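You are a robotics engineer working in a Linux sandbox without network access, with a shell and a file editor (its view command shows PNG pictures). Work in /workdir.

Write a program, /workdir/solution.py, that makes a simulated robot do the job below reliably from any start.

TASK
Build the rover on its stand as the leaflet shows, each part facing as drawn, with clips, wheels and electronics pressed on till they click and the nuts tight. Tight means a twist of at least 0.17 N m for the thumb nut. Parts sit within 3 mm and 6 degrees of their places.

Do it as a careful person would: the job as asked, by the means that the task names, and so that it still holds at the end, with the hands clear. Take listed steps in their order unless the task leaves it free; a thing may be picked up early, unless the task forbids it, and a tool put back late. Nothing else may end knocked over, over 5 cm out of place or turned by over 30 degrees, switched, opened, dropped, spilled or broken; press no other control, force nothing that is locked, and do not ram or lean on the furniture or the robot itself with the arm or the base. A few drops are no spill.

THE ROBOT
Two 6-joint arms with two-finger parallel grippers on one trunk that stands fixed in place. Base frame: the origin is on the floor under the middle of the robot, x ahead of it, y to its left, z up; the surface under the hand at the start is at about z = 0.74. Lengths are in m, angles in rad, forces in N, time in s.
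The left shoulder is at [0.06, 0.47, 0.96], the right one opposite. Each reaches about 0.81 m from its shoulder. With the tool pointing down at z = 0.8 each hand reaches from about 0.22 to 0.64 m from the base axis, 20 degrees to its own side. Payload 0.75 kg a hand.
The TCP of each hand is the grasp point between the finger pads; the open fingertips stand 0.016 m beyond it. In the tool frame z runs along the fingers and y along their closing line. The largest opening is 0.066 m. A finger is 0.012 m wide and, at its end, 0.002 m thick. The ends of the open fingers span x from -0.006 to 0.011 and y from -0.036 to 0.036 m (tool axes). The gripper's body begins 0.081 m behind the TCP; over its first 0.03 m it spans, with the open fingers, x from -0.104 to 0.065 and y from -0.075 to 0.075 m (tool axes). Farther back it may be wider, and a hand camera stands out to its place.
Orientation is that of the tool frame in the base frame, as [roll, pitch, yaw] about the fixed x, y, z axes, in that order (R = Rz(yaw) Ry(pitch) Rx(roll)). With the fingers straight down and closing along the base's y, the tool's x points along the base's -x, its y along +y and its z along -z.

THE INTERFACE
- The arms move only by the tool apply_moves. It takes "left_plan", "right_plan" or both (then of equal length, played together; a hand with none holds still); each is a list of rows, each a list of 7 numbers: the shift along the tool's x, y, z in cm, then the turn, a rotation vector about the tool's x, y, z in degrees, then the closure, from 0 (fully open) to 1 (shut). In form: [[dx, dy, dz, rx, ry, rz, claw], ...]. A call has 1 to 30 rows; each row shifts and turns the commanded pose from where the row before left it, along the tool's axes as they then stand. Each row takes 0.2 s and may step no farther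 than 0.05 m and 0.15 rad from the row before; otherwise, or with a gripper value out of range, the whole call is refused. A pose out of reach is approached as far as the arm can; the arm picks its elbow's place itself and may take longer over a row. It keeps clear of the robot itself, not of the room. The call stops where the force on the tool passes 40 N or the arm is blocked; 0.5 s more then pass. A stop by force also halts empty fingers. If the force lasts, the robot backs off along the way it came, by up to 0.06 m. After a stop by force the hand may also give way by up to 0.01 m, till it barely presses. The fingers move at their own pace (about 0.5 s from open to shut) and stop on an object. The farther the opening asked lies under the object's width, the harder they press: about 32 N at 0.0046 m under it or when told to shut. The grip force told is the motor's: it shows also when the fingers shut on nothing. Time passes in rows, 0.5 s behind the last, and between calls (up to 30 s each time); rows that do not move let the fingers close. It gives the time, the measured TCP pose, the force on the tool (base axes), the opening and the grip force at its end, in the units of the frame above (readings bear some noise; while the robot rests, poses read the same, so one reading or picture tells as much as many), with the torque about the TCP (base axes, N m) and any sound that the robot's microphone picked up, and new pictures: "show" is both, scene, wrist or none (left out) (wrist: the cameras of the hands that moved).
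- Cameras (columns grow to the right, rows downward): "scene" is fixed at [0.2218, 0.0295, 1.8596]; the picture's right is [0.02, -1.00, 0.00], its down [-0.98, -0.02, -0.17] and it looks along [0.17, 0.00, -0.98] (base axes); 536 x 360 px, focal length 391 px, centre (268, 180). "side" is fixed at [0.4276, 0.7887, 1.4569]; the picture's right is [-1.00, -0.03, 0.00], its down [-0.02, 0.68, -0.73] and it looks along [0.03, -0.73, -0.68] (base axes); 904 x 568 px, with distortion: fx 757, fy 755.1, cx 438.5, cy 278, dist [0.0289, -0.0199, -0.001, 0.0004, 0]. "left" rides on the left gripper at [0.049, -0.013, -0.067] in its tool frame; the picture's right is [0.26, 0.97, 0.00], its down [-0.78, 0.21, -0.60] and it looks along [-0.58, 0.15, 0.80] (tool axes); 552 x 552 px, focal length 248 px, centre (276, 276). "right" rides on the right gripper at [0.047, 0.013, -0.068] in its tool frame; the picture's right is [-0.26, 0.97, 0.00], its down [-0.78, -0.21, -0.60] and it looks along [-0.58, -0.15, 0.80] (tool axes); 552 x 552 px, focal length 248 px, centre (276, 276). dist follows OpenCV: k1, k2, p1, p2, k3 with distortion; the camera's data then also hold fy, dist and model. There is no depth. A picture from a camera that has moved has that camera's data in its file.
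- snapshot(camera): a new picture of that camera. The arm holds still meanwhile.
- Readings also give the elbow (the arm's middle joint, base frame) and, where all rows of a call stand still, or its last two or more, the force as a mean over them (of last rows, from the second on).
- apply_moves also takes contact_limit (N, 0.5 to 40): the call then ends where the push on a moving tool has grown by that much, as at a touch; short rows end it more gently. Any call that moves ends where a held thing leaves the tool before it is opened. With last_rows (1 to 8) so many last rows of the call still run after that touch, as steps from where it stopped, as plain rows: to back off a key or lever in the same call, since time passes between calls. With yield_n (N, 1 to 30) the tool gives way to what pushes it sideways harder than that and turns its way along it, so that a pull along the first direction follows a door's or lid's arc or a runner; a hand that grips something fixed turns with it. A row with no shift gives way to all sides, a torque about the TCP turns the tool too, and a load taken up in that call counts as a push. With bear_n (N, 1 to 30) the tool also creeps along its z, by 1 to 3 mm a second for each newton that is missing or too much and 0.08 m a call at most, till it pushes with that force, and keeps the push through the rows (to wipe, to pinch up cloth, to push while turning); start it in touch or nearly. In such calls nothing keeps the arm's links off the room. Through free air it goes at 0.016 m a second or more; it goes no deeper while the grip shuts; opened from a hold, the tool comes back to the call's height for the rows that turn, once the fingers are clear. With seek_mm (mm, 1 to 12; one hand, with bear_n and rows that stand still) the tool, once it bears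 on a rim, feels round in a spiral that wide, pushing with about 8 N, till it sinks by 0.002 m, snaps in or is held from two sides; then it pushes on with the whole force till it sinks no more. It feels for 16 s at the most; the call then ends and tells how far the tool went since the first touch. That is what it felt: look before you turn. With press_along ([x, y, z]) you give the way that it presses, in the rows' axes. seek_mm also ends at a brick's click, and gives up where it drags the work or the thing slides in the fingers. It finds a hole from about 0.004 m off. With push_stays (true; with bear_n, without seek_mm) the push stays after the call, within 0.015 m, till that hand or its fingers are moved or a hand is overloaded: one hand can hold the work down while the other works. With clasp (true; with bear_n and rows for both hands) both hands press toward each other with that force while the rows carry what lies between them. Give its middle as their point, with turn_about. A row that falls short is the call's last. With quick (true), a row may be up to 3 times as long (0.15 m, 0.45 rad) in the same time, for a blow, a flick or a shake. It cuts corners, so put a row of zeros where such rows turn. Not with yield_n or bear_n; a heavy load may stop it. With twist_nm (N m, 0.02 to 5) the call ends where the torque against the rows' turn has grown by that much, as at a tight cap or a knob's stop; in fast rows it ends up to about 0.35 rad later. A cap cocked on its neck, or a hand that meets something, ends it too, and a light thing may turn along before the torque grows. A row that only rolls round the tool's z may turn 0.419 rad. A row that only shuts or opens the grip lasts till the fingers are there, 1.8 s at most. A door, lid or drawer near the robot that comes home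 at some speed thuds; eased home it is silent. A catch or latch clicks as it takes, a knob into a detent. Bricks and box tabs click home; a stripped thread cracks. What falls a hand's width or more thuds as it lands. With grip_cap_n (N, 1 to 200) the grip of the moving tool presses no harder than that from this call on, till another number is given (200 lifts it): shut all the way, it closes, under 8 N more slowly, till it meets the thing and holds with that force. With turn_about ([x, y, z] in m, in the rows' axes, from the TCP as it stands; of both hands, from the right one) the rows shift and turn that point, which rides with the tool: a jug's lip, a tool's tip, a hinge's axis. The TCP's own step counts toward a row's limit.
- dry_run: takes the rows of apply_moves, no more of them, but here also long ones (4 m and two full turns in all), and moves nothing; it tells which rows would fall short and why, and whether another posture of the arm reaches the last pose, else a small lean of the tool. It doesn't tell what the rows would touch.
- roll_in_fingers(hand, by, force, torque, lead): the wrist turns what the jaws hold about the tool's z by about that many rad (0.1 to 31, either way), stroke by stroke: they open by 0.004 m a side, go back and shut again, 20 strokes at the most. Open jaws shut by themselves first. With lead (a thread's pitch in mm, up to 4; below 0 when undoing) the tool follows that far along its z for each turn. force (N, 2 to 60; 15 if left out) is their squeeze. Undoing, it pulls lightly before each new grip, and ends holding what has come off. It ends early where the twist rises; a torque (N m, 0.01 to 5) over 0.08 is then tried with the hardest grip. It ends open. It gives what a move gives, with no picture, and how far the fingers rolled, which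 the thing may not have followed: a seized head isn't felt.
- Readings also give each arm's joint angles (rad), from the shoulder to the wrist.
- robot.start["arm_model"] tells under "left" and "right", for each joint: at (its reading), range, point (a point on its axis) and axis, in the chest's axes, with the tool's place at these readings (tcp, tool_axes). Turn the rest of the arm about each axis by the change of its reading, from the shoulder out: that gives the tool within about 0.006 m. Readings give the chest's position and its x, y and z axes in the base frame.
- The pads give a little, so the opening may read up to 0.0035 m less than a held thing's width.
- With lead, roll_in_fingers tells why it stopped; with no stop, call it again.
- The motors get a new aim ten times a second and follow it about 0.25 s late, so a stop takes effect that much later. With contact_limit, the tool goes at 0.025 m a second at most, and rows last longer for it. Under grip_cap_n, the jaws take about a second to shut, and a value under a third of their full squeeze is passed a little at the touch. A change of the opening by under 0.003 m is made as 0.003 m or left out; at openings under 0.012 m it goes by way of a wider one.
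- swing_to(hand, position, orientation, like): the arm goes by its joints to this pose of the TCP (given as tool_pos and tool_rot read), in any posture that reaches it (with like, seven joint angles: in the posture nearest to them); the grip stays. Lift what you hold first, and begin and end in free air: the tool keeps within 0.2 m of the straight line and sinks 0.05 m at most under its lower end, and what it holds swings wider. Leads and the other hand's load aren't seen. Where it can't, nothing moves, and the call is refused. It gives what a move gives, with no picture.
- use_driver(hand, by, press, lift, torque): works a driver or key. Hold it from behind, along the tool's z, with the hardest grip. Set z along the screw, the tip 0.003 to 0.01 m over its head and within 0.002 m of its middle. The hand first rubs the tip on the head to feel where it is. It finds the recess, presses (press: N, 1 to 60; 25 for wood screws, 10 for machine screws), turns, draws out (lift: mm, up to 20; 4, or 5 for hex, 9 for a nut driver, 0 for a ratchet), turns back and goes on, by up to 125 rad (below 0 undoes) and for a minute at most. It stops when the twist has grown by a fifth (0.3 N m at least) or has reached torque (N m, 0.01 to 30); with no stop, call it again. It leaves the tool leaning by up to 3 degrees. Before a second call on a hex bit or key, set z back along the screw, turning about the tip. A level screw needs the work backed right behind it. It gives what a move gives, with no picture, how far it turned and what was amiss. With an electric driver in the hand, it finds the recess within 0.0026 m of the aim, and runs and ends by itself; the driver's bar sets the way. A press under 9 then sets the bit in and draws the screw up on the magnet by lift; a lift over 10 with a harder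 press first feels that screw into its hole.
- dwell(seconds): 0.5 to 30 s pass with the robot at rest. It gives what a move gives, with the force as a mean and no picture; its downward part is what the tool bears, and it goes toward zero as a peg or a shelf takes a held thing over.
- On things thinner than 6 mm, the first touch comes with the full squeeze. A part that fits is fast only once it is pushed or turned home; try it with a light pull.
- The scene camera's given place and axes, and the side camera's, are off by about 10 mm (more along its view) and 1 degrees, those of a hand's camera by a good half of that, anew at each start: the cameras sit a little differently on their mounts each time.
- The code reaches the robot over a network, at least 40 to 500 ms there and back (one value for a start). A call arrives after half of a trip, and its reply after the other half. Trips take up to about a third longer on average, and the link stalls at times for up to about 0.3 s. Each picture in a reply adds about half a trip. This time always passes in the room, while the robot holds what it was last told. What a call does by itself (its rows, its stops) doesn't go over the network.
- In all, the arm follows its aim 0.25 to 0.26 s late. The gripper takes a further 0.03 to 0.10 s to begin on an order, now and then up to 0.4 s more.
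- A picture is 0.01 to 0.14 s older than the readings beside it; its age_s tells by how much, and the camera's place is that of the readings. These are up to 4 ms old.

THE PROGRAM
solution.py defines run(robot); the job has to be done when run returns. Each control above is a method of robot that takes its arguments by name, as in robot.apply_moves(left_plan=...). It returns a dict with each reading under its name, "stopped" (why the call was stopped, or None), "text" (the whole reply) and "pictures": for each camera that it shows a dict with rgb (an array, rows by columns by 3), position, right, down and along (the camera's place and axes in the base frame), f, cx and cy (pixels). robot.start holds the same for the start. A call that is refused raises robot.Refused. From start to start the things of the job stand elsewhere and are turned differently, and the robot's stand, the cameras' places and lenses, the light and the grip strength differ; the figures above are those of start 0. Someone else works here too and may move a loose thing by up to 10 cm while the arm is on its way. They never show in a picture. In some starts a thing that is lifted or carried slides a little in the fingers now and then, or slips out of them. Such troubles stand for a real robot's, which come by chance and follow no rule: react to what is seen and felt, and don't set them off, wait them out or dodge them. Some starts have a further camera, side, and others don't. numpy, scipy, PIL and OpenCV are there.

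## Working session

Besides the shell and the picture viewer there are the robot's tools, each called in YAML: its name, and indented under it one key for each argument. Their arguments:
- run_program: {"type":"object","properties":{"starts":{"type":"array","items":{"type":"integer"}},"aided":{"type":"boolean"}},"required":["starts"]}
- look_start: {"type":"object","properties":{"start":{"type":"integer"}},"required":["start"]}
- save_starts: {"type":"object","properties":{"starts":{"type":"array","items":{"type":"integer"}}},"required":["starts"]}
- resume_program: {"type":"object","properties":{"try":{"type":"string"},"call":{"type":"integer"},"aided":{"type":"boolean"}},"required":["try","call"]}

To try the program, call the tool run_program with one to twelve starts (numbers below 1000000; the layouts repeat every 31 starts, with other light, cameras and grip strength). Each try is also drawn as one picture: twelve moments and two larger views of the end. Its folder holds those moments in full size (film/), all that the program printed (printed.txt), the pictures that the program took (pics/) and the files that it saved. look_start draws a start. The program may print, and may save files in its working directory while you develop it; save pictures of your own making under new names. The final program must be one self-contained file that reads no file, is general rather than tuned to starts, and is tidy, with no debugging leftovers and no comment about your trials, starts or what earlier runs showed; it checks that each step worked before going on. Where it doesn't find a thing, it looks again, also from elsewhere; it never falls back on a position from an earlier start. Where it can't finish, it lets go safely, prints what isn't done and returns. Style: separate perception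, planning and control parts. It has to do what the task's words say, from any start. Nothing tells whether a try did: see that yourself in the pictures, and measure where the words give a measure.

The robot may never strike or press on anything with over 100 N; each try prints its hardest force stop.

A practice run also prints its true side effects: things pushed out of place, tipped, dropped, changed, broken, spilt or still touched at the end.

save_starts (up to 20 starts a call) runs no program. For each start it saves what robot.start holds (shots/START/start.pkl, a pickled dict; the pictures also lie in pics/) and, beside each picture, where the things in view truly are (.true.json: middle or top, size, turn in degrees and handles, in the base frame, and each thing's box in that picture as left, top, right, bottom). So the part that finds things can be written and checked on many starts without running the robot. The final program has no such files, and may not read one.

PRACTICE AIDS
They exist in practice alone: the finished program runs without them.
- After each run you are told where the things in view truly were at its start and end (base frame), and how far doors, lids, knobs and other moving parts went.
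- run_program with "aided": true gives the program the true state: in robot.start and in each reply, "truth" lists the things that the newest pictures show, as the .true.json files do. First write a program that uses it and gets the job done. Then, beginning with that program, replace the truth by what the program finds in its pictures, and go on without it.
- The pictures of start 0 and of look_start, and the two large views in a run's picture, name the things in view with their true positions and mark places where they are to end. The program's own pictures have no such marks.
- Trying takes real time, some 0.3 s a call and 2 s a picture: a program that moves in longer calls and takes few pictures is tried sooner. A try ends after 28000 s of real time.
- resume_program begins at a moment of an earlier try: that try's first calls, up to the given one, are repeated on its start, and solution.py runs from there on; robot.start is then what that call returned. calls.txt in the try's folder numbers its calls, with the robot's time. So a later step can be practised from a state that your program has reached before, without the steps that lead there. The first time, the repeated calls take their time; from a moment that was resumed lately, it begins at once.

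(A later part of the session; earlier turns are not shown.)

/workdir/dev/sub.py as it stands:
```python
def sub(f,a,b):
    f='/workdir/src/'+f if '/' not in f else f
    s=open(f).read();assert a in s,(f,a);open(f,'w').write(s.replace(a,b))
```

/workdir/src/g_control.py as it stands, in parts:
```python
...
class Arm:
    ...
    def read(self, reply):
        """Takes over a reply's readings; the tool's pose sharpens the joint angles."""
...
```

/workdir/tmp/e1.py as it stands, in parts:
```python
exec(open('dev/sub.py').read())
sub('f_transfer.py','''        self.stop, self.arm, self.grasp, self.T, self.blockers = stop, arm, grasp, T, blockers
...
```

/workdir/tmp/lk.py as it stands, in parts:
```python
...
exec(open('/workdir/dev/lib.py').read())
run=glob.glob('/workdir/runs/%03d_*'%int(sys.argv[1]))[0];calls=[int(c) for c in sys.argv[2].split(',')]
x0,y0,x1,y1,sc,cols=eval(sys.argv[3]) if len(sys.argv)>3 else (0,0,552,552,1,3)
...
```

View /workdir/runs/038_start35/film.png

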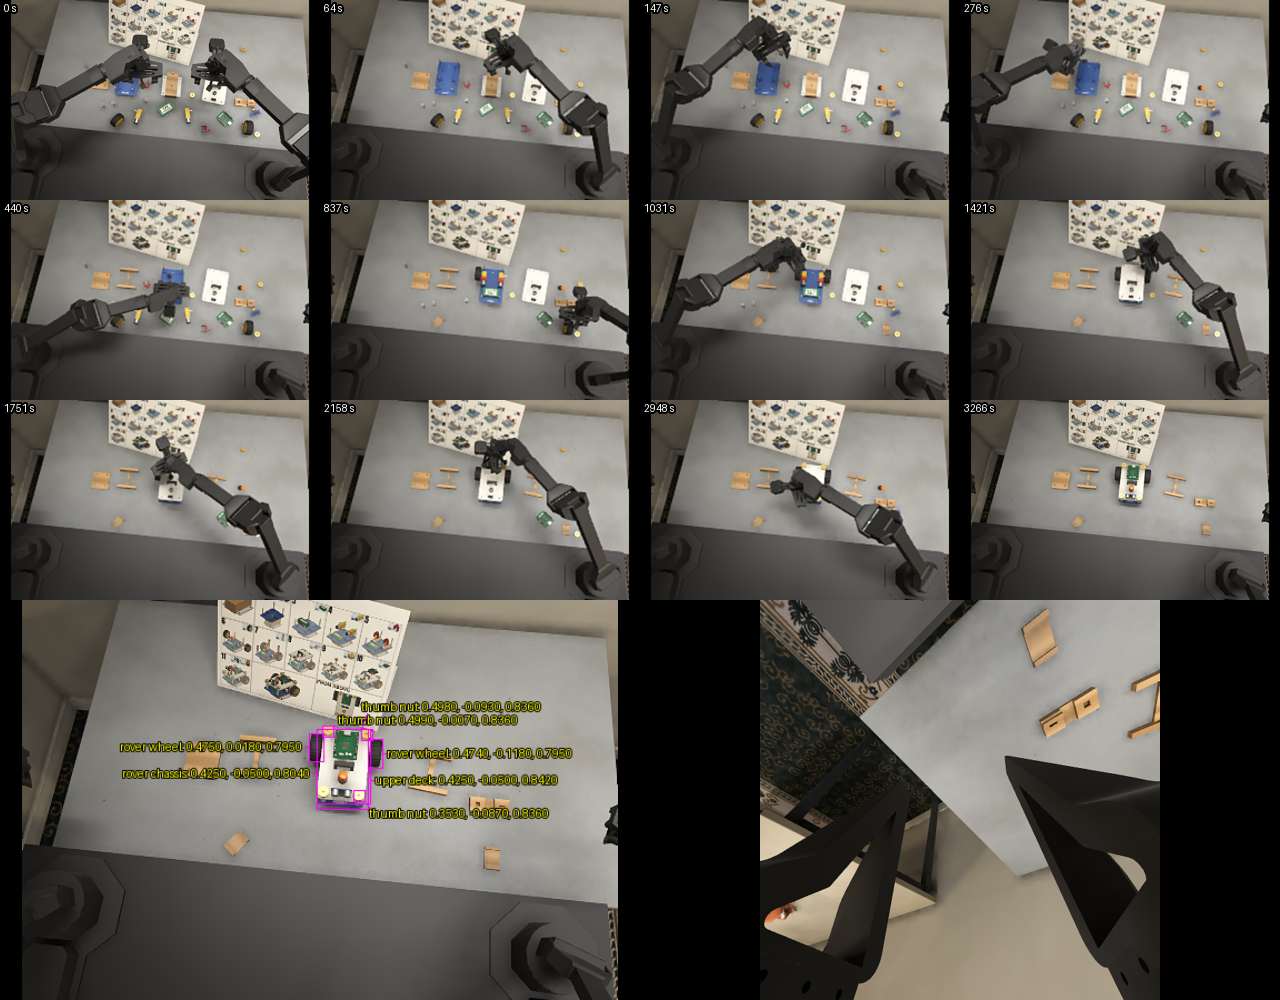

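```bash
cd /workdir; python3 - <<'E'
exec(open('dev/sub.py').read())
sub('tmp/lk.py', "run=glob.glob('/workdir/runs/%03d_*'%int(sys.argv[1]))[0]", "ra=sys.argv[1].split(':');run=glob.glob('/workdir/runs/%03d_start%s'%(int(ra[0]),ra[1] if len(ra)>1 else '*'))[0]")
E
cat > tmp/lg.sh <<'E'
#!/bin/bash
# lg.sh RUN[:S] [from] [to] : the log without perception chatter
r=${1%%:*}; s='*'; [[ $1 == *:* ]] && s=${1##*:}
f=$(ls -d /workdir/runs/$(printf %03d $((10#$r)))_start$s|head -1)/log.txt
grep -avE "\] (observe|load|opening|examine|found|stand view|fingers|spoked)" $f | awk -v a=${2:-0} -v b=${3:-99999} '{n=substr($1,2)+0; if($1!~/^\[[0-9]/ || (n>=a&&n<=b)) print}' | sed -E 's/ [0-9]+s cpu[0-9]+\]/]/; s/  +/ /g' | cut -c1-220
E
for s in 35 45 46 47 49 51 52 53; do echo == $s; tmp/lg.sh 38:$s | grep -aE "HEARD|TROUBLE|STOPPED" | grep -av "torque grew" | cut -c1-110 | head -30 | tr '\n' ';' ; echo; done
```

```text
== 35
[217] HEARD snap;[255] HEARD snap;[279] HEARD snap;[333] HEARD snap;[836] TROUBLE the thumb nut is not properly between the fingers;[1148] HEARD snap;[1168] HEARD snap;[1224] HEARD snap;
== 45
[270] HEARD snap;[307] HEARD snap;[340] HEARD snap;[435] HEARD snap;[556] STOPPED right stopped in row 7 (right hand): the held thing left the tool; the commanded pose is now the;[556] TROUBLE the arm was stopped on its way;[635] STOPPED right stopped in row 6 (right hand): the held thing left the tool; the commanded pose is now the;[635] TROUBLE the arm was stopped;[1037] TROUBLE no thumb nut can be brought to its seat;[1037] TROUBLE no thumb nut can be brought to its seat;[1037] TROUBLE no thumb nut can be brought to its seat;[1037] TROUBLE no thumb nut can be brought to its seat;[1037] TROUBLE no thumb nut can be brought to its seat;[1037] TROUBLE no thumb nut can be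 brought to its seat;[1037] TROUBLE no thumb nut can be brought to its seat;[1037] TROUBLE no thumb nut can be brought to its seat;[1037] TROUBLE no thumb nut can be brought to its seat;
== 46
[150] TROUBLE the motor is not where it was;[215] HEARD snap;[252] HEARD snap;[293] HEARD snap;[329] HEARD snap, pop;[348] STOPPED right stopped in row 8 (right hand): the arm was blocked; the commanded pose is now the measured;[350] TROUBLE the wheel does not go home in its seat;[359] TROUBLE the wheel is not where it was;[463] TROUBLE the wheel is not properly between the fingers;[571] TROUBLE no wheel can be brought to its seat;[674] TROUBLE the wheel is not properly between the fingers;[770] TROUBLE no wheel can be brought to its seat;[864] TROUBLE no wheel can be brought to its seat;[958] TROUBLE no wheel can be brought to its seat;[1052] TROUBLE no wheel can be brought to its seat;
== 47
[271] HEARD snap;[305] HEARD snap;[333] HEARD snap;[356] HEARD snap, pop;[356] STOPPED right stopped in row 6 (right hand): the arm was blocked; the commanded pose is now the measured;[357] STOPPED right stopped in row 8 (right hand): the arm was blocked; the commanded pose is now the measured;[369] STOPPED right stopped in row 7 (right hand): the force on the tool passed its limit at 40 N (the reading;[371] TROUBLE the arm was stopped;[385] STOPPED right stopped in row 4 (right hand): the force on the tool passed its limit at 40 N (the reading;[387] TROUBLE the arm was stopped;[395] STOPPED right stopped in row 9 (right hand): the force on the tool passed its limit at 40 N (the reading;[397] TROUBLE the arm was stopped;[400] TROUBLE the wheel has shifted in the fingers;[406] TROUBLE the wheel is not where it was;[506] TROUBLE no wheel can be brought to its seat;[602] TROUBLE no wheel can be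 brought to its seat;[698] TROUBLE no wheel can be brought to its seat;[794] TROUBLE no wheel can be brought to its seat;
== 49
[68] STOPPED left stopped in row 5 (left hand): the held thing left the tool; the commanded pose is now the me;[68] TROUBLE the arm was stopped on its way;[119] STOPPED left stopped in row 10 (left hand): the held thing left the tool; the commanded pose is now the ;[119] TROUBLE the arm was stopped;[244] HEARD snap;[267] HEARD snap;[295] HEARD snap;[352] HEARD snap;[353] HEARD pop;[363] TROUBLE the wheel is not properly between the fingers;[468] TROUBLE the wheel is not properly between the fingers;[574] TROUBLE the wheel is not properly between the fingers;[680] TROUBLE the wheel is not properly between the fingers;[693] TROUBLE the wheel is not properly between the fingers;[799] TROUBLE the wheel is not properly between the fingers;[905] TROUBLE the wheel is not properly between the fingers;[1011] TROUBLE the wheel is not properly between the fingers;[1117] TROUBLE the wheel is not properly between the fingers;
== 51
[279] HEARD snap;[316] HEARD snap;[338] HEARD snap;[360] HEARD snap;[521] TROUBLE the thumb nut has slipped;[837] TROUBLE the thumb nut has slipped;[1107] HEARD snap;[1126] HEARD snap;[1176] HEARD snap;
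== 52
[168] TROUBLE the motor is not where it was;[246] HEARD snap;[291] HEARD snap;[312] HEARD snap;[372] HEARD snap;[373] HEARD pop;[380] TROUBLE the wheel is not in its seat;[474] TROUBLE no wheel can be brought to its seat;[568] TROUBLE no wheel can be brought to its seat;[662] TROUBLE no wheel can be brought to its seat;[756] TROUBLE no wheel can be brought to its seat;[850] TROUBLE no wheel can be brought to its seat;[944] TROUBLE no wheel can be brought to its seat;[1038] TROUBLE no wheel can be brought to its seat;[1132] TROUBLE no wheel can be brought to its seat;
== 53
[139] TROUBLE the motor is not where it was;[151] TROUBLE no free way;[151] TROUBLE no free way;[151] TROUBLE no free way;[151] TROUBLE no free way;[151] TROUBLE no free way;[151] TROUBLE no free way;[151] TROUBLE no free way;[151] TROUBLE no free way;[151] TROUBLE no free way;[151] TROUBLE no free way;[151] TROUBLE no free way;
```

```bash
cd /workdir; echo 49; tmp/lg.sh 38:49 284 300 | cut -c1-150; echo ...; tmp/lg.sh 38:49 338 363 | cut -c1-150; echo 52;  tmp/lg.sh 38:52 358 380 | cut -c1-150
```

```text
49
[284] before [ 0.86 -13.58 0.73] [-0.14 -0.04 0.11]
[285] probe [0. 0. 0.] 0.0 [-1.47 -8.22 -0.26] [8.22] [-11.46 10.82 1.44]
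[286] advance [-2.9 -7.96 0.13] [7.95] [-18.45 17.82 6.61]
[291] before [ 0.88 -12.79 0.15] [-0.08 0.17 0.1 ]
[292] probe [0. 0. 0.] 0.0 [-1.77 -7.82 -0.23] [7.81] [-11.17 10.97 2.23]
[293] advance [-2.13 -0.95 -0.28] [0.94] [-13.85 13.17 3.53]
[294] push 6 [ 0.3 -0.27 3.57] [-0.88 -0.27 0.04]
[295] HEARD snap
[295] push 9 [-1.93 2.03 4.95] [-1.36 -1.84 0.6 ]
[295] seated [-0.56 1.05 -0.98]
[298] misfit wheel 1 0.77 [-0.11 -0.04 -0.05 -1.69 -0. 0.19]
[298] checkpoint 7
[298] plan wheel 3.6 | r w26 [ 236. -309. 776.] tilt 0 | r w26 [476. -18. 795.] tilt 15 
...
[342] before [ 0.41 13.42 0.74] [-0.17 -0.12 0.23]
[343] probe [-0.9 -0. -0. ] 0.0 [-1.36 11.73 2.26] [11.72] [-13.7 -18.01 2.71]
[348] before [-0.11 13.51 -1.25] [-0.25 0.15 0.03]
[349] probe [-0.45 0. 0.78] 0.0 [-0.01 6.1 -1.55] [6.1] [-10.92 -13.56 0.51]
[350] SLIP [-0.91 0.01 -0.32 0.37 -1.88 -0.83] 0.44 0.55 2.6010937750953325
[350] advance [-0.75 2.31 -1.97] [2.31] [-12.92 -17.18 1.38]
[351] advance [-1.38 2.15 -3.02] [2.16] [ 4.55 4.72 -2.26]
[352] HEARD snap
[352] push 6 [ 3.22 3.75 -1.98] [-0.94 2.92 7.72]
[352] seated [ -0.12 -0.94 -10.79]
[353] HEARD pop
[355] misfit wheel 1 0.33 [-0.44 -0.7 -0.36 -0.04 -0. -0.27]
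[355] misfit wheel 1 0.33 [-0.44 -0.7 -0.36 -0.04 -0. -0.27]
[355] checkpoint 7
[355] plan wheel 3.7 | r w26 [476. -17. 810.] tilt 13 | r w26 [475. -18. 795.] tilt 15 
[357] pinpoint wheel 0.5 10.8
[361] at grasp [-0.67 -0.16 0.07]
[363] TROUBLE the wheel is not properly between the fingers
52
[360] before [ 1.89 12.6 0.3 ] [0. 0.03 0. ]
[361] probe [-0.9 0.01 0.01] 0.0 [-0.67 9.87 -0.62] [9.87] [-13.52 -21.22 4.19]
[366] before [ 1.2 13.54 -1. ] [-0.05 -0.08 -0.21]
[367] probe [-0.45 0. 0.78] 0.0 [-1.01 9.02 -1.14] [9.02] [-14.75 -21.73 5.18]
[368] advance [ 0.85 1.32 -7.06] [1.32] [-10.41 -16.41 0.89]
[369] advance [ 0.66 1.56 -6.01] [1.56] [-5.19 -9.58 -0.56]
[370] push 6 [ -6.04 -11.13 0.51] [-2.03 0.14 0.08]
[371] push 9 [-6.03 -9.8 0.23] [-1.91 0.09 1.97]
[372] HEARD snap
[372] push 12 [0.92 1.57 1.05] [-2.26 1.77 -2.71]
[372] seated [ 3. -0.24 -3.32]
[373] HEARD pop
[375] misfit wheel 1 0.27 [-2.74 -1.71 4.04 -1.22 0.01 -2.65]
[375] misfit wheel 1 0.27 [-2.74 -1.71 4.04 -1.22 0.01 -2.65]
[380] TROUBLE the wheel is not in its seat
```

```bash
cd /workdir; echo 46; tmp/lg.sh 38:46 316 336 | cut -c1-150; echo 47;  tmp/lg.sh 38:47 344 360 | cut -c1-150; echo 35; tmp/lg.sh 38:35 320 336 | cut -c1-150;  echo 51; tmp/lg.sh 38:51 350 362 | cut -c1-150
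```

```text
46
[317] before [-0.34 13.24 0.04] [ 0.04 -0.05 -0.06]
[318] probe [0. 0. 0.] 0.0 [-2.68 10.32 0.28] [10.33] [-10.42 -13.92 3.37]
[323] before [-0.66 13.21 -1.56] [-0.01 -0.05 -0.19]
[324] probe [0.9 0. 0. ] 0.0 [-3.01 8.96 -0.73] [8.97] [-13.38 -17.63 2.79]
[325] advance [-2.81 1.65 -1.04] [1.67] [-16.37 -20.81 4.92]
[326] advance [-2.92 1.62 -1.3 ] [1.64] [ 8.61 9.92 -0.2 ]
[327] push 6 [ 8.13 10.51 -3.7 ] [-1.04 0.06 2.27]
[328] push 9 [ 1.87 1.77 -3.26] [-1.68 0.08 1.53]
[329] HEARD snap, pop
[329] push 12 [4.35 5.85 0.73] [-2.84 4.96 9.51]
[330] SLIP [5.66 0.14 0.92 0.83 7.45 1.32] 0.17 0.59 12.830437526859022
[332] SLIP [ -2.7 -0.1 -2.85 1.79 -12.83 0.85] 0.18 0.53 11.765719921606761
[334] before [-8.65 25.89 10.14] [ 0.93 -0.33 1. ]
[335] SLIP [-0.37 -0.53 1.74 -0.1 2.69 -1.56] 0.25 0.53 2.900195580473063
[335] probe [ 0.45 0. -0.78] 0.0 [-12.8 23.31 10.76] [23.35] [ 0.38 -7.05 8.63]
[336] SLIP [-1.76 -0.08 -1.51 1.22 -2.07 -0.8 ] 0.34 0.52 5.310724736210393
47
[344] settle 0.69 [ 0.01 -0.17 -0.64 -0.24 -0.48 0.03] pinch at [ 2.81 0.22 11.06]
[350] before [-0.13 13.49 0.76] [ 0.17 -0.16 0.17]
[351] probe [0. 0. 0.] 0.0 [-1.98 7.9 0.23] [7.93] [-10.07 -18.78 2.51]
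[352] SLIP [ 0.19 0.27 -0.42 -0.3 2.02 -0.16] 0.79 0.84 1.7128502156467333
[352] advance [-2.03 0.64 -0.99] [0.67] [-13.46 -22. 3.15]
[353] push 6 [2.65 4.62 2.01] [-1.17 0.07 -0.57]
[354] push 9 [ -9.07 -15.78 3.84] [-0.81 0.3 -0.41]
[355] push 12 [1.28 2.67 1.97] [-1.17 -0.27 -0.07]
[356] HEARD snap, pop
[356] STOPPED right stopped in row 6 (right hand): the arm was blocked; the commanded pose is now the measured one
[356] push 16 [ 7.1 13.5 1.7] [-1.71 1.47 0.99]
[357] STOPPED right stopped in row 8 (right hand): the arm was blocked; the commanded pose is now the measured one
[357] push 20 [3.2 7.4 1.1] [-3.79 4.77 9.74]
[358] SLIP [-0.75 3.05 1.67 -4.48 5.25 -3.13] 0.12 0.56 8.715627090559224
[360] SLIP [ 0.04 0.93 0.36 -2.36 -0.29 -1.01] 0.47 0.51 2.451046583298442
35
[322] before [ 0.35 13.72 0.88] [ 0.18 -0.02 -0.01]
[323] probe [-0.45 0. -0.78] -0.0 [-0.73 10.64 1.14] [10.64] [-12.16 -13.24 2.34]
[328] before [ 1.77 13.2 0.21] [-0.24 -0.11 0.02]
[329] probe [-0.9 -0. -0. ] 0.0 [-2. 8.21 -1.3 ] [8.22] [-10.21 -10.53 2.03]
[330] advance [-1.58 1.04 -1.64] [1.04] [-14.04 -13.21 3.15]
[331] advance [-1.55 1.03 -1.79] [1.03] [ 0.94 0.4 -2.81]
[332] push 6 [ 1.56 0.59 -4. ] [-0.95 0.29 0.69]
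[333] HEARD snap
[333] push 9 [-7.72 -6.6 -3.43] [-1.27 2.71 3.3 ]
[333] seated [-0.17 -1.74 -5.15]
[336] misfit wheel 1 0.83 [0.12 0.15 2.34 1.04 0. 0.66]
[336] misfit wheel 1 0.83 [0.12 0.15 2.34 1.04 0. 0.66]
[336] checkpoint 8
[336] plan spacer 3.9 | r w12 [355. 57. 761.] tilt 10 | r w12 [506. -94. 804.] tilt 10 
51
[355] before [ 0.19 13.95 0.14] [-0.08 0.06 -0.01]
[356] probe [0. 0. 0.] 0.0 [-1.38 5.06 -0.53] [5.05] [-12.56 -15.46 0.55]
[357] advance [-2.2 1.16 -0.58] [1.16] [-15.52 -19.9 2.15]
[358] advance [-2.38 1.07 -0.55] [1.06] [-17.89 -21.97 3.5 ]
[359] push 6 [3.43 4.57 5.94] [-0.43 -0.07 -0.43]
[360] HEARD snap
[360] push 9 [1.87 1.77 2.84] [-1.15 1.1 0.58]
[360] seated [-1.06 -0.14 -1.2 ]
```

```bash
cd /workdir; python3 tmp/lk.py 38:52 366,367,368,369,374,375 "(60,60,500,500,1,3)"
```

```text
no picture 366
no picture 374
```

View /workdir/tmp/a.png

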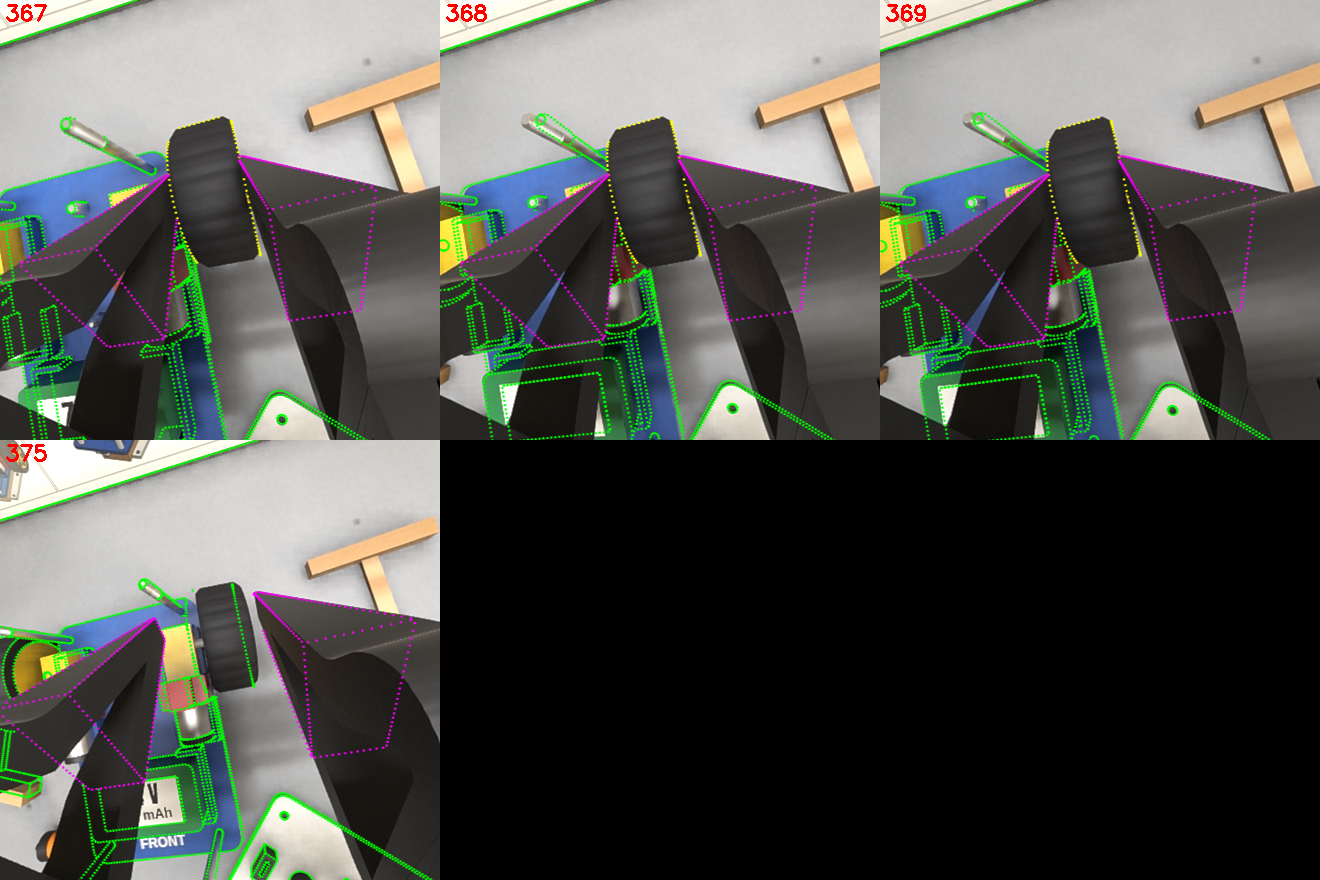

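```bash
cd /workdir; echo 53; tmp/lg.sh 38:53 126 151 | cut -c1-170 | head -24; echo 46;  tmp/lg.sh 38:46 136 160 | cut -c1-170; echo 52; tmp/lg.sh 38:52 152 178 | cut -c1-170
```

```text
53
[130] before [ -0.36 0.57 -11.04] [-0. 0.18 -0.08]
[131] probe [0. 0. 0.] 0.0 [ 0.13 -0.6 -1.75] [1.82 1.75 1.75 1.68] [ 1.58 -2.68 2.32]
[132] advance [-0.39 0.28 -0.76] [0.69 0.66 0.85 0.82] [ 4.46 -6.65 7. ]
[132] seated [-0.39 0.28 -0.76]
[135] misfit battery 1 1.02 [ 0.33 -0.37 0.74 -0.09 0.06 0.14]
[135] checkpoint 2
[135] plan motor 4.4 | r w19 [244. -26. 752.] tilt 0 | r w19 [448. -14. 795.] tilt 0 
[139] pinpoint motor 0.09 18.4
[139] TROUBLE the motor is not where it was
[142] plan motor 7.2 | l w19 [329. -13. 751.] tilt 15 | l w19 [263. 40. 751.] tilt 15 | r w19 [263. 40. 751.] tilt 5 | r w19 [447. -14. 795.] tilt 5 
[145] pinpoint motor 0.71 0.9
[149] at grasp [-0.33 1.3 -2.03]
[150] settle 0.5 [-0.36 -0.95 0.09 0.39 1.21 0.27] pinch at [ 3.19 0.22 13.55]
[151] TROUBLE no free way
[151] plan motor 3.7 | l w19 [447. -14. 795.] tilt 17 
[151] TROUBLE no free way
[151] plan motor 3.7 | l w19 [447. -14. 795.] tilt 17 
[151] TROUBLE no free way
[151] plan motor 3.7 | l w19 [447. -14. 795.] tilt 17 
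[151] TROUBLE no free way
[151] plan motor 3.7 | l w19 [447. -14. 795.] tilt 17 
[151] TROUBLE no free way
[151] plan motor 3.7 | l w19 [447. -14. 795.] tilt 17 
[151] TROUBLE no free way
46
[136] probe [-0.84 -0.32 0. ] 0.0 [-1.47 1.09 -5.58] [5.42 5.76] [-4.1 4.04 10.39]
[141] before [ 0.71 -1.13 -9.18] [-0.13 -0.09 0.78]
[142] probe [-0.7 0.57 0. ] 0.7 [ 0.24 -1.23 -4.08] [4.21 3.95] [-4.3 4.93 6.76]
[143] advance [-0.52 0.49 -1.06] [1.06 1.07] [-1.85 1.23 6.9 ]
[144] advance [-0.59 0.89 -1.05] [1.07 1.03] [-9.17 8.67 6.03]
[144] seated [-0.59 0.89 -1.05]
[147] misfit motor 1 0.68 [ 0.43 -0.55 -0.02 0.42 0.49 0.02]
[147] checkpoint 3
[147] plan motor 3.8 | l w19 [294. -15. 751.] tilt 5 | l w19 [448. 14. 795.] tilt 5 
[150] pinpoint motor 0.06 0.8
[150] TROUBLE the motor is not where it was
[154] plan motor 4.0 | l w19 [289. 76. 751.] tilt 5 | l w19 [448. 14. 795.] tilt 5 
[158] pinpoint motor 0.81 1.3
52
[155] before [ 0.54 0.01 -10.86] [ 0.03 -0.01 0.59]
[156] probe [-0.69 0.57 0. ] 0.6 [-0.45 2.42 -8.21] [7.85 8.06 8.36 8.57] [-1.26 0.57 9.28]
[161] before [-0.31 -2.62 -8.69] [-0.15 -0.09 -0.71]
[162] probe [ 0.15 0.89 -0. ] -0.6 [ 0.08 -0.43 -1.8 ] [2.21 2.26 1.33 1.38] [-1.32 1.18 2.52]
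[163] advance [-0.52 0.81 -0.74] [0.75 0.78 0.7 0.73] [ 10.83 -11.53 -1.51]
[163] seated [-0.52 0.81 -0.74]
[166] misfit battery 1 0.98 [ 0.51 -0.23 0.88 0.36 -0.03 0.07]
[166] checkpoint 2
[166] plan motor inf
[166] plan motor 3.7 | l w19 [300. 216. 751.] tilt 5 | l w19 [505. 133. 794.] tilt 5 
[168] pinpoint motor 0.06 1.0
[168] TROUBLE the motor is not where it was
[171] plan motor inf
[171] plan motor 3.7 | l w19 [284. 274. 751.] tilt 5 | l w19 [505. 133. 794.] tilt 5 
[173] pinpoint motor 0.83 1.3
[177] at grasp [ 0.06 -0.7 -0.69]
[178] settle 0.69 [-0.08 0.71 -0.25 -0.49 1.03 0.49] pinch at [ 3.13 0.3 11.9 ]
```

```bash
cd /workdir; cat src/f_planning.py src/f_transfer.py
```

```text
# ======================================================================================
# Planning: room around the hand, routes and viewpoints
# ======================================================================================

FAR = 30.0


def clearance(a, b):
    """The least distance between two things (below 0 if they overlap), or FAR if it is more."""
    to_a = inv(a.T) @ b.T
    spheres = a.shape.distances(apply(to_a, b.shape.centres)) - b.shape.radii
    near_a, near_b = (spheres < FAR).any(1), (spheres < FAR).any(0)
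    if not near_a.any():
        return FAR
    least = FAR
    for shape, chosen, points in ((a.shape, near_a, apply(to_a, b.shape.probes)),
                                  (b.shape, near_b, apply(inv(to_a), a.shape.probes))):
        centres, radii = shape.centres[chosen], shape.radii[chosen, None]
        low, high = np.maximum((centres - radii).min(0), shape.low), np.minimum((centres + radii).max(0), shape.high)
        points = points[((points > low - least) & (points < high + least)).all(1)]
        if len(points):
            least = min(least, float(shape.distances(points, chosen).min()))
    return least


class Room:
    """Tells how much room moving things have among obstacles."""

    def __init__(self, obstacles):
        self.obstacles = obstacles
        corners = [apply(thing.T, thing.shape.corners) for thing in obstacles]
        self.low, self.high = np.array([c.min(0) for c in corners]), np.array([c.max(0) for c in corners])

    def around(self, thing, enough=-np.inf):
        """The least distance to an obstacle; the search ends early once it is under enough."""
        corners = apply(thing.T, thing.shape.corners)
        apart = np.maximum(self.low - corners.max(0), corners.min(0) - self.high).max(1)
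        least = FAR
        for number in np.argsort(apart):
            if apart[number] >= least or least < enough:
                break
            least = min(least, clearance(thing, self.obstacles[number]))
        return least

    def within(self, thing, distance):
        """The obstacles that are nearer than a distance, and how near."""
        corners = apply(thing.T, thing.shape.corners)
        apart = np.maximum(self.low - corners.max(0), corners.min(0) - self.high).max(1)
        pairs = [(self.obstacles[k], clearance(thing, self.obstacles[k])) for k in np.flatnonzero(apart < distance)]
        return [(obstacle, room) for obstacle, room in pairs if room < distance]


def height_over_table(thing):
    return float((thing.shape.corners @ thing.T[2, :3]).min() + thing.T[2, 3] - TABLE_Z)


def straight(chain, T, shift, step=8.0):
    """Postures that move the tool from a pose along a line, as nearly as the joints allow."""
    shares = np.linspace(0, 1, max(2, int(np.ceil(norm(shift) / step)) + 1))
    poses = np.repeat(T[None], len(shares), 0)
    poses[:, :3, 3] += shares[:, None] * shift
    q = chain.solve(poses)
    q[:, [3, 5]] = np.unwrap(q[:, [3, 5]], axis=0)
    return np.clip(q, chain.LOW + 1e-6, chain.HIGH - 1e-6)


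def sweep(start, end, step=20.0):
    """Postures on the way from one to another, about a step apart at the hand."""
    length = np.abs(end - start) @ [600, 600, 500, 150, 250, 110]
    return start + (end - start) * np.linspace(0, 1, int(length / step) + 2)[:, None]


class Router:
    """Finds free ways for a hand and what it holds. Bodies are things placed in the tool's frame."""

    RISES = (0, 45, 90, 150, 230)

    def __init__(self, chain, bodies, room):
        self.chain, self.bodies, self.room = chain, bodies, room

    def margin(self, postures, enough):
        least = FAR
        for T in self.chain.tool(np.array(postures)):
            for body in self.bodies:
                moved = Thing(body.shape, T @ body.T)
                least = min(least, height_over_table(moved), self.room.around(moved, enough))
            if least < enough:
                break
        return least

    def exits(self, q):
        """Ways up from a posture that come no nearer to anything than is safe."""
        T, needed, ways = self.chain.tool(q), min(self.margin([q], -5) - 1.5, 5), []
        for rise in self.RISES:
            way = np.vstack([q, straight(self.chain, T, rise * EZ, 15)[1:]]) if rise else q[None]
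            if rise and (np.abs(np.diff(way, axis=0)).max() > 0.6 or self.margin(way[len(ways[-1]):], needed) < needed):
                break
            ways.append(way)
        return ways

    def route(self, start, end):
        """Legs from one posture to another, or None."""
        pairs = sorted(itertools.product(self.exits(start), self.exits(end)), key=lambda pair: len(pair[0]) + len(pair[1]))
        for wanted, folded in itertools.product((22, 9), (False, True)):
            for up, down in pairs:
                stops = [up[-1], down[-1]]
                if folded:
                    stops[1:1] = [np.r_[q[0], -0.55, 1.9, q[3:]] for q in stops]
                if self.margin(stops, wanted) < wanted:
                    continue
                if all(self.margin(sweep(a, b), wanted) >= wanted for a, b in zip(stops, stops[1:])):
                    return [leg for leg in [up, *zip(stops, stops[1:]), down[::-1]] if len(leg) > 1]
        return None


def search_pattern(way, span):
    """Offsets across a direction at which to feel for a seat, in widening rings, and turns for a part with a wide span."""
    R, turn = turn_onto(EZ, way), 1.6 / span if span > 40 else 0.0
    offsets = [R @ [radius * np.cos(a), radius * np.sin(a), 0] for radius, count in ((0, 1), (0.9, 6), (1.8, 9))
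               for a in np.arange(count) * 2 * np.pi / count]
    centred = [(offsets[0], share * turn) for share in ((0, 0, 1, -1) if turn else (0, 0))]
    return centred + list(zip(offsets[1:], itertools.cycle((0, turn / 2, -turn / 2))))


def viewpoints(chain, mount, target, distance, direction, near, roll=None):
    """Postures, the best first, in which the camera has a point in the clear part of its picture."""
    aim = mount[:3, :3] @ unit([0, -0.38, 1])
    leans = [rot(lean * DEG * np.array([np.cos(a), np.sin(a), 0])) for lean in (0, 10, 20, 30, 42, 55)
             for a in np.arange(12 if lean else 1) * np.pi / 6]
    rolls = turns(2, np.arange(18) * np.pi / 9) @ turn_onto(aim, EZ)
    R = (turn_onto(EZ, direction) @ np.array(leans)[:, None] @ rolls).reshape(-1, 3, 3)
    poses = np.repeat(np.eye(4)[None], len(R), 0)
    poses[:, :3, :3], poses[:, :3, 3] = R, target - R @ (aim * distance + mount[:3, 3])
    q = chain.solve(poses)
    cost = chain.strain(q) + 2.5 * np.arccos(np.clip(R @ aim @ unit(direction), -1, 1))
    cost += 0.1 * np.abs(q - near).sum(1) if roll is None else 0.6 * np.abs(q[:, 5] - roll)
    return [q[k] for k in np.argsort(cost) if np.isfinite(cost[k])]


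# ======================================================================================
# Planning: grasps, and chains of transfers that bring a part to its seat
# ======================================================================================

STROKE_STEP = 8 * DEG


class Grasp:
    """One way to pinch a kind of part; T is the tool's pose in the part's frame."""

    def __init__(self, T, width, cost):
        self.T, self.width, self.cost = T, width, cost
        self.opening = min(OPENING, round(width + 11))


@functools.lru_cache(maxsize=None)
def grasps_of(kind):
    grasps, itself = [], Thing(kind.body, np.eye(4))
    for (middle, axis, width, cost), sign, step in itertools.product(kind.pinches, SIDES, range(72)):
        y, z = sign * axis, rot(step * 5 * DEG * axis) @ np.roll(axis, 1)
        R = np.c_[np.cross(y, z), y, z]
        grasp = Grasp(pose(middle - R @ PAD, R), width, cost)
        if kind is WHEEL and z[2] > -0.6 or kind.axle is EZ and sign < 0:
            continue
        if (clearance(Thing(gripper_shape("left", grasp.opening), grasp.T), itself) > 0.6
                and clearance(Thing(gripper_shape("left", round(width)), grasp.T), itself) > -0.8):
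            grasps.append(grasp)
    return grasps


class Stop:
    """A pose in which a part is taken up or put down: on the table, or in a seat on a host at a known pose.

    becomes: the stop into which a part sinks when it is let go here.
    """

    def __init__(self, T, seat=None, twists=(0,), becomes=None):
        self.T, self.seat, self.twists, self.becomes = T if seat is None else T @ seat.T, seat, twists, becomes or self
        self.way = -EZ if seat is None else T[:3, :3] @ seat.way
        self.out = -self.way * (25 if seat is None else seat.depth + 5)

    def poses(self, kind):
        """The part's poses that will do here, and their costs. Closing fingers may twist a loose part a little."""
        poses = [spin(angle * EZ, apply(self.T, kind.shape.centre)) @ self.T @ kind.symmetries for angle in self.twists]
        return np.vstack(poses), np.repeat(np.abs(self.twists) * 15, len(kind.symmetries))


def parking_spots(kind, obstacles, table, shoulders):
    """Roomy places on the table: some that both arms reach, and some that suit each one."""
    cell, corner = 5.0, np.array([150.0, -750.0])
    free = np.zeros((300, 150), np.uint8)

    def paint(points, value):
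        cv2.fillConvexPoly(free, cv2.convexHull(np.rint((points[:, :2] - corner) / cell).astype(np.int32)), value)

    paint(table, 1)
    inside = cv2.distanceTransform(free, cv2.DIST_L2, 5) * cell
    free[:] = 1
    for thing in obstacles:
        paint(apply(thing.T, thing.shape.corners), 0)
    room = np.minimum(cv2.distanceTransform(free, cv2.DIST_L2, 5) * cell, np.where(inside > 0, inside + 25, 0))
    spots = np.moveaxis(np.mgrid[:300, :150][::-1], 0, -1) * cell + corner
    reach = np.linalg.norm(spots[..., None, :] - np.array(shoulders)[:, :2], axis=-1)
    least = np.sort(kind.shape.high - kind.shape.low)[1] / 2 + 8
    worth = np.where(room > least, np.minimum(room - kind.shape.radius, 35), -np.inf)
    chosen = []
    for awkward, count in ((reach.max(-1) - 540, 4), (np.abs(reach[..., 0] - 430) - 60, 3), (np.abs(reach[..., 1] - 430) - 60, 3)):
        score = worth - 0.4 * np.maximum(awkward, 0) - 0.02 * np.abs(spots[..., 1])
        for _ in range(count):
            best = np.unravel_index(score.argmax(), score.shape)
            if np.isfinite(score[best]):
                chosen.append(spots[best])
                score = np.where(np.linalg.norm(spots - spots[best], axis=-1) < 45, -np.inf, score)
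    return chosen


def parking_stops(kind, spots):
    stops = []
    for spot, (number, rest) in itertools.product(spots, enumerate(kind.rests)):
        for T in kind.headings(rest, 18):
            stops.append(Stop(placed(T, *spot, 0)))
            if number in kind.leans:
                stops.append(Stop(kind.grounded(stops[-1].T @ spin(kind.leans[number], kind.shape.centre)), becomes=stops[-1]))
    return stops


class Visit:
    """A hand at a stop: with which grasp, in which tool pose, and which loose parts are in its way."""

    def __init__(self, stop, arm, grasp, T, blockers):
        self.stop, self.arm, self.grasp, self.T, self.blockers = stop, arm, grasp, T, blockers

    def space(self, kind):
        """What the hand and the part take up there."""
        return [Thing(gripper_shape(self.arm.hand, self.grasp.opening), self.T), Thing(kind.body, self.stop.T)]


class Transfers:
    """Searches for the cheapest chain of transfers, testing for collisions only what seems worth it.

    Stops come in the order: start, parking stops, goals. A hold is an arm with a grasp.
    """

    TRANSFER, BLOCKER, UNTESTED = 3.0, 7.0, 0.3

    def __init__(self, kind, holds, start, parking, goals, room, keep_out):
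        self.kind, self.holds, self.room, self.keep_out = kind, holds, room, keep_out
        self.stops, self.goals = [start] + parking + goals, len(goals)
        self.becomes = np.array([self.stops.index(stop.becomes) for stop in self.stops])
        self.grips = np.array([grasp.T for _, grasp in holds])
        self.cost = [self.estimate(stop) + self.UNTESTED for stop in self.stops]
        self.edges, self.tested, self.fits = np.array([cost.min(0) for cost in self.cost]), {}, {}
        self.prices = np.array([grasp.cost for _, grasp in holds]) + self.TRANSFER

    def estimate(self, stop):
        """The cost of each symmetry and hold at a stop, as far as reach and the table decide it."""
        poses, extra = stop.poses(self.kind)
        tools = poses[:, None] @ self.grips
        cost = np.full(tools.shape[:2], np.inf, np.float32)
        for arm in {arm for arm, _ in self.holds}:
            chosen = (tools[..., 2, 2] < -0.4) & (np.abs(tools[..., 2, 1]) < 0.3) & [a is arm for a, _ in self.holds]
            T = tools[chosen]
            raised = T.copy()
            raised[:, :3, 3] += stop.out + 8 * EZ
            q, above = arm.chain.solve(T), arm.chain.solve(raised)
            bulk = np.vstack([solid.corners for solid in gripper_shape(arm.hand, 30).solids[4:]])
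            height = (T[:, 2, :3] @ bulk.T).min(1, initial=np.inf) + T[:, 2, 3] - TABLE_Z
            sight = unit(PAD - arm.calibration.mount()[:3, 3])
            own = (arm.chain.strain(q) + arm.chain.strain(above) / 2 + 1.5 * (1 + T[:, 2, 2]) + 10 * T[:, 2, 1] ** 2
                   + (0.2 if stop.seat is None else 0.6) * (1 - (T[:, 2, :3] @ sight) ** 2))
            for failed in stop.seat.failures if stop.seat else ():
                own = own + 2 * np.exp(-3 * ((T[:, :3, :3] - failed[:3, :3]) ** 2).sum((1, 2)))
            cost[chosen] = np.where((height > 6) & (np.abs(q - above).max(1) < 0.8), own, np.inf)
        return cost + extra[:, None]

    def toll(self, things, least, room):
        """The cost of tight room around things, and the loose parts that touch them."""
        cost, blockers = 0.0, set()
        for thing in things:
            for obstacle, distance in room.within(thing, 8):
                if distance >= least:
                    cost = max(cost, 1.5 * ((8 - distance) / 8) ** 2)
                elif obstacle.part is not None and obstacle.part.loose():
                    blockers.add(obstacle.part)
                else:
                    return np.inf, set()
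        return cost + self.BLOCKER * len(blockers), blockers

    def test(self, number, symmetry, hold):
        stop, (arm, grasp) = self.stops[number], self.holds[hold]
        if number not in self.fits:
            parked = [Thing(self.kind.body, stop.T)] if 0 < number < len(self.stops) - self.goals else []
            self.fits[number] = self.toll(parked, 5, self.room)
            self.cost[number] += self.fits[number][0] + self.toll(parked, 8, self.keep_out)[0]
            self.edges[number] = self.cost[number].min(0)
            return
        T, shape = stop.poses(self.kind)[0][symmetry] @ grasp.T, gripper_shape(arm.hand, grasp.opening)
        height = height_over_table(Thing(shape, T))
        cost, blockers = np.inf, set()
        if height > 0.7:
            cost, blockers = self.toll([Thing(shape, pose(rise * EZ) @ T) for rise in (0, 18, 45)], 1.0, self.room)
        self.cost[number][symmetry, hold] += cost + 0.3 * max(0.0, 3 - height) - self.UNTESTED
        self.edges[number, hold] = self.cost[number][:, hold].min()
        self.tested[number, symmetry, hold] = Visit(stop, arm, grasp, T, blockers | self.fits[number][1])

    def cheapest(self, in_hand, fewest):
        """The cost and the stop and hold of each visit of the best chain by the costs known so far."""
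        reached, rounds, best = np.r_[0, np.full(len(self.stops) - 1, np.inf)], [], (np.inf, [])
        for count in range(1, 5):
            taking = reached[:, None] + self.edges[self.becomes]
            if in_hand and count == 1:
                taking[0] = np.r_[0, np.full(len(self.holds) - 1, np.inf)]
            origin = taking.argmin(0)
            putting = taking.min(0) + self.prices + self.edges
            rounds.append((origin, putting.argmin(1)))
            reached = putting.min(1)
            stop = len(self.stops) - self.goals + reached[-self.goals:].argmin()
            if count >= fewest and reached[stop] < best[0]:
                best = (reached[stop], [])
                for origins, holds in rounds[::-1]:
                    hold = holds[stop]
                    best[1][:0] = [(self.becomes[origins[hold]], hold), (stop, hold)]
                    stop = origins[hold]
            reached[0] = reached[-self.goals:] = np.inf
            if reached.min() + self.TRANSFER > best[0]:
                break
        return best

    def search(self, in_hand=False, fewest=1):
        """The cost and the visits of the best chain. in_hand: the first hold has the part already."""
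        for _ in range(2500):
            cost, chain = self.cheapest(in_hand, fewest)
            keys = [(stop, self.cost[stop][:, hold].argmin(), hold) for stop, hold in chain[in_hand:]]
            open_keys = [key for key in keys if key not in self.tested]
            if not open_keys:
                return cost, [self.tested[key] for key in keys]
            for key in open_keys:
                self.test(*key)
        return np.inf, []


def grasp_cost(arms, part, obstacles):
    """How hard it is to take a part up, and put it down again, among these obstacles."""
    holds, stop, room = [(arm, grasp) for arm in arms for grasp in grasps_of(part.kind)], Stop(part.T), Room(obstacles)
    return Transfers(part.kind, holds, stop, [], [stop], room, room).search()[0]


def plan_transfers(world, arms, part, goals, holder=None, aside=False, keep_out=()):
    """The visits that bring a part to one of the goals. holder: the arm that has it; aside: by way of the table."""
    holds = [(arm, grasp) for arm in arms for grasp in grasps_of(part.kind)]
    if holder:
        holds.insert(0, (holder, Grasp(inv(part.T), part.width, 0)))
    obstacles, keep_out = world.obstacles(part), [*world.unsafe(), *keep_out]
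    if part.seat:
        start = Stop(part.T @ inv(part.seat.T), part.seat)
    else:
        start = Stop(np.eye(4) if holder else part.T, None, np.arange(-2, 3) * 7 * DEG if part.kind.axle is None else (0,))
    rooms = Room(obstacles), Room(keep_out)
    cost, visits = (np.inf, []) if aside else Transfers(part.kind, holds, start, [], goals, *rooms).search(bool(holder))
    if cost > 2 * Transfers.TRANSFER + 1:
        shoulders = [arm.chain.shoulder for arm in arms]
        spots = parking_spots(part.kind, obstacles + keep_out, world.table, shoulders)
        search = Transfers(part.kind, holds, start, parking_stops(part.kind, spots), goals, *rooms)
        cost, visits = search.search(bool(holder), 1 + aside)
        if cost > 3 * Transfers.TRANSFER + 10:
            fixed = [thing for thing in obstacles if thing.part is None or not thing.part.loose()]
            spots += parking_spots(part.kind, fixed + keep_out, world.table, shoulders)[:4]
            search = Transfers(part.kind, holds, start, parking_stops(part.kind, spots), goals, *rooms)
            cost, visits = search.search(bool(holder), 1 + aside)
    note("plan", part.kind.name, round(float(cost), 1), *[f"| {v.arm.hand[0]} w{v.grasp.width:.0f} {v.stop.T[:3, 3].round()} tilt {angle_between(v.T[:3, 2], -EZ) / DEG:.0f} {[b.kind.name for b in v.blockers] or ''}" for v in visits])  #D
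    return cost, visits


def plan_unloading(world, arm):
    """A tool pose in which a load, however it hangs in the fingers, is just over a free place; or None."""
    obstacles, tool = world.obstacles(), arm.tool()
    router = Router(arm.chain, arm.bodies(), Room(obstacles))
    spots = parking_spots(arm.held.kind, obstacles + world.unsafe(), world.table, [arm.chain.shoulder] * 2)
    for spot, yaw in itertools.product(spots, (0, 30, -30, 60, -60, 90, -90, 135, -135, 180)):
        T = spin(yaw * DEG * EZ) @ tool
        height = min(height_over_table(Thing(body.shape, T @ body.T)) for body in arm.bodies())
        T = pose([*spot - apply(T @ arm.held.T, arm.held.shape.centre)[:2], 2 - height]) @ T
        q = arm.chain.solve(np.array([T, pose(20 * EZ) @ T]))
        if arm.chain.allows(q).all() and router.margin(q, 1) >= 1:
            return T
    return None


def plan_stroke(world, arms, nut):
    """The arm and its tool's poses, a step of turning apart and in the nut's frame, for the best stroke to screw it on."""
    room, best = Room(world.obstacles(nut)), (np.inf, None, None)
    for arm, grasp in itertools.product(arms, grasps_of(NUT)):
        if grasp.T[2, 2] > -0.45:
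            continue
        tools = np.array([spin(-k * STROKE_STEP * EZ) @ pose(EZ) @ grasp.T for k in range(70)])
        q = arm.chain.solve(nut.T @ tools)
        strain = np.maximum(arm.chain.strain(q), arm.chain.strain(arm.chain.solve(pose(30 * EZ) @ nut.T @ tools)))

        @functools.lru_cache(maxsize=None)
        def clear(k, opening, rise):
            return room.around(Thing(gripper_shape(arm.hand, opening), pose(rise * EZ) @ nut.T @ tools[k]), 2) >= 2

        windows = [(5 / (j - i) ** 0.7 + strain[i:j + 1].mean() + 0.2 * strain[i:j + 1].max() + 1 + grasp.T[2, 2], i, j)
                   for i in range(45) for j in range(i + 4, i + 26) if np.abs(np.diff(q[i:j + 1], axis=0)).max() < 0.4]
        for cost, i, j in sorted(windows):
            if cost >= best[0]:
                break
            if all(clear(k % 45, 24, -1) and clear(k % 45, 32, 9) for k in range(i, j + 1)) and clear(i, 32, -1):
                best = (cost, arm, tools[i:j + 1])
    note("stroke", round(best[0], 2), best[1] and (best[1].hand, len(best[2]), round(angle_between(best[2][0][:3, 2], -EZ) / DEG)))  #D
    return best[1:]
```

```bash
cd /workdir; tmp/lg.sh 38:45 544 566 | cut -c1-200; echo ...; tmp/lg.sh 38:45 622 646 | cut -c1-200; echo ...; tmp/lg.sh 38:45 1030 1037 | cut -c1-200 | head -8; grep -a "found\|examine" runs/038_start45/log.txt | grep -a nut | cut -c1-150 | tail -20
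```

```text
[549] pinpoint upper deck 0.84 0.2
[553] at grasp [-0.8 -0.12 -0.1 ]
[554] settle 0.71 [ 0.3 -0.04 0.04 0.07 0.09 0.01] pinch at [ 3.77 -0.02 11.96]
[556] STOPPED right stopped in row 7 (right hand): the held thing left the tool; the commanded pose is now the measured one
[556] TROUBLE the arm was stopped on its way
...
[622] probe [0. 0. 0.] 0.5 [ -0.76 -0.12 -15.37] [15.36 15.35 15.4 15.39] [1.29 1.4 2.88]
[623] advance [-0.26 0.17 -3.71] [3.61 3.4 4.01 3.82] [0.33 1.19 3.06]
[624] advance [-0.61 -0.43 -0.39] [0.55 0.58 0.22 0.25] [ 7.36 8.37 11.16]
[624] seated [-0.61 -0.43 -0.39]
[627] misfit upper deck 1 0.73 [ 0.54 -0.05 0.3 -0.13 0. -0.15]
[627] checkpoint 13
[627] plan thumb nut 3.7 | r w24 [ 530. -378. 738.] tilt 0 | r w24 [496. -93. 829.] tilt 1 
[629] pinpoint thumb nut 0.87 0.8
[633] at grasp [ 0.67 0.2 -0.07]
[634] settle 0.78 [-1.6 -0.49 0.2 0. 0.03 6.04] pinch at [ 2.4 -0.12 12.24]
[635] STOPPED right stopped in row 6 (right hand): the held thing left the tool; the commanded pose is now the measured one
[635] TROUBLE the arm was stopped
[644] plan thumb nut 3.6 | r w24 [ 539. -383. 739.] tilt 10 | r w24 [496. -93. 829.] tilt 10 
[646] pinpoint thumb nut 0.9 0.7
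...
[1030] STOPPED right stopped in row 3 (right hand): the torque grew by the amount asked; the commanded pose is now the measured one
[1031] turn 38.7 True 3 0 [-0.53 1.25 0.13] 22.8 []
[1034] misfit thumb nut 1 0.83 [ 0.55 0.96 -2. 0.37 0.6 -0. ]
[1037] misfit thumb nut 3 0.74 [ 0.28 0.15 -0.37 -0.89 1.12 0.01]
[1037] checkpoint 16
[1037] plan thumb nut inf
[1037] TROUBLE no thumb nut can be brought to its seat
[1037] plan thumb nut inf
[43 141s cpu45] examine thumb nut [ 529.59 -377.79  753.  ] 5 [0.69 0.56]
[43 141s cpu45] examine thumb nut [ 590.45 -352.25  753.  ] 5 [0.61 0.52]
[43 141s cpu45] examine thumb nut [ 385.92 -367.58  753.  ] 5 [0.2  0.18 0.14]
[43 141s cpu45] examine thumb nut [458.19 264.23 753.  ] 5 [0.1  0.08 0.03]
[43 141s cpu46] examine thumb nut [458.51 313.87 753.  ] 5 [0.12 0.09 0.03]
[43 141s cpu46] examine thumb nut [ 419.39 -130.25  753.  ] 4 [0.64 0.54]
[43 141s cpu46] examine thumb nut [ 673.24 -123.77  753.  ] 0 []
[43 141s cpu46] examine thumb nut [402.03 313.79 753.  ] 5 [0.12 0.13 0.1 ]
[43 141s cpu46] examine thumb nut [ 754.31 -367.29  753.  ] 4 [0.6  0.47]
[43 141s cpu46] found thumb nut 0.69 [ 529.25 -378.45  744.42]
[43 141s cpu46] found thumb nut 0.64 [ 419.23 -130.5   745.82]
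[43 141s cpu46] found thumb nut 0.61 [ 590.42 -353.02  744.39]
[43 141s cpu46] found thumb nut 0.6 [ 755.39 -368.37  743.07]
[644 1616s cpu206] examine thumb nut [ 539.64 -382.56  753.  ] 3 [0.73 0.63]
[644 1616s cpu206] found thumb nut 0.73 [ 539.44 -382.97  744.4 ]
```

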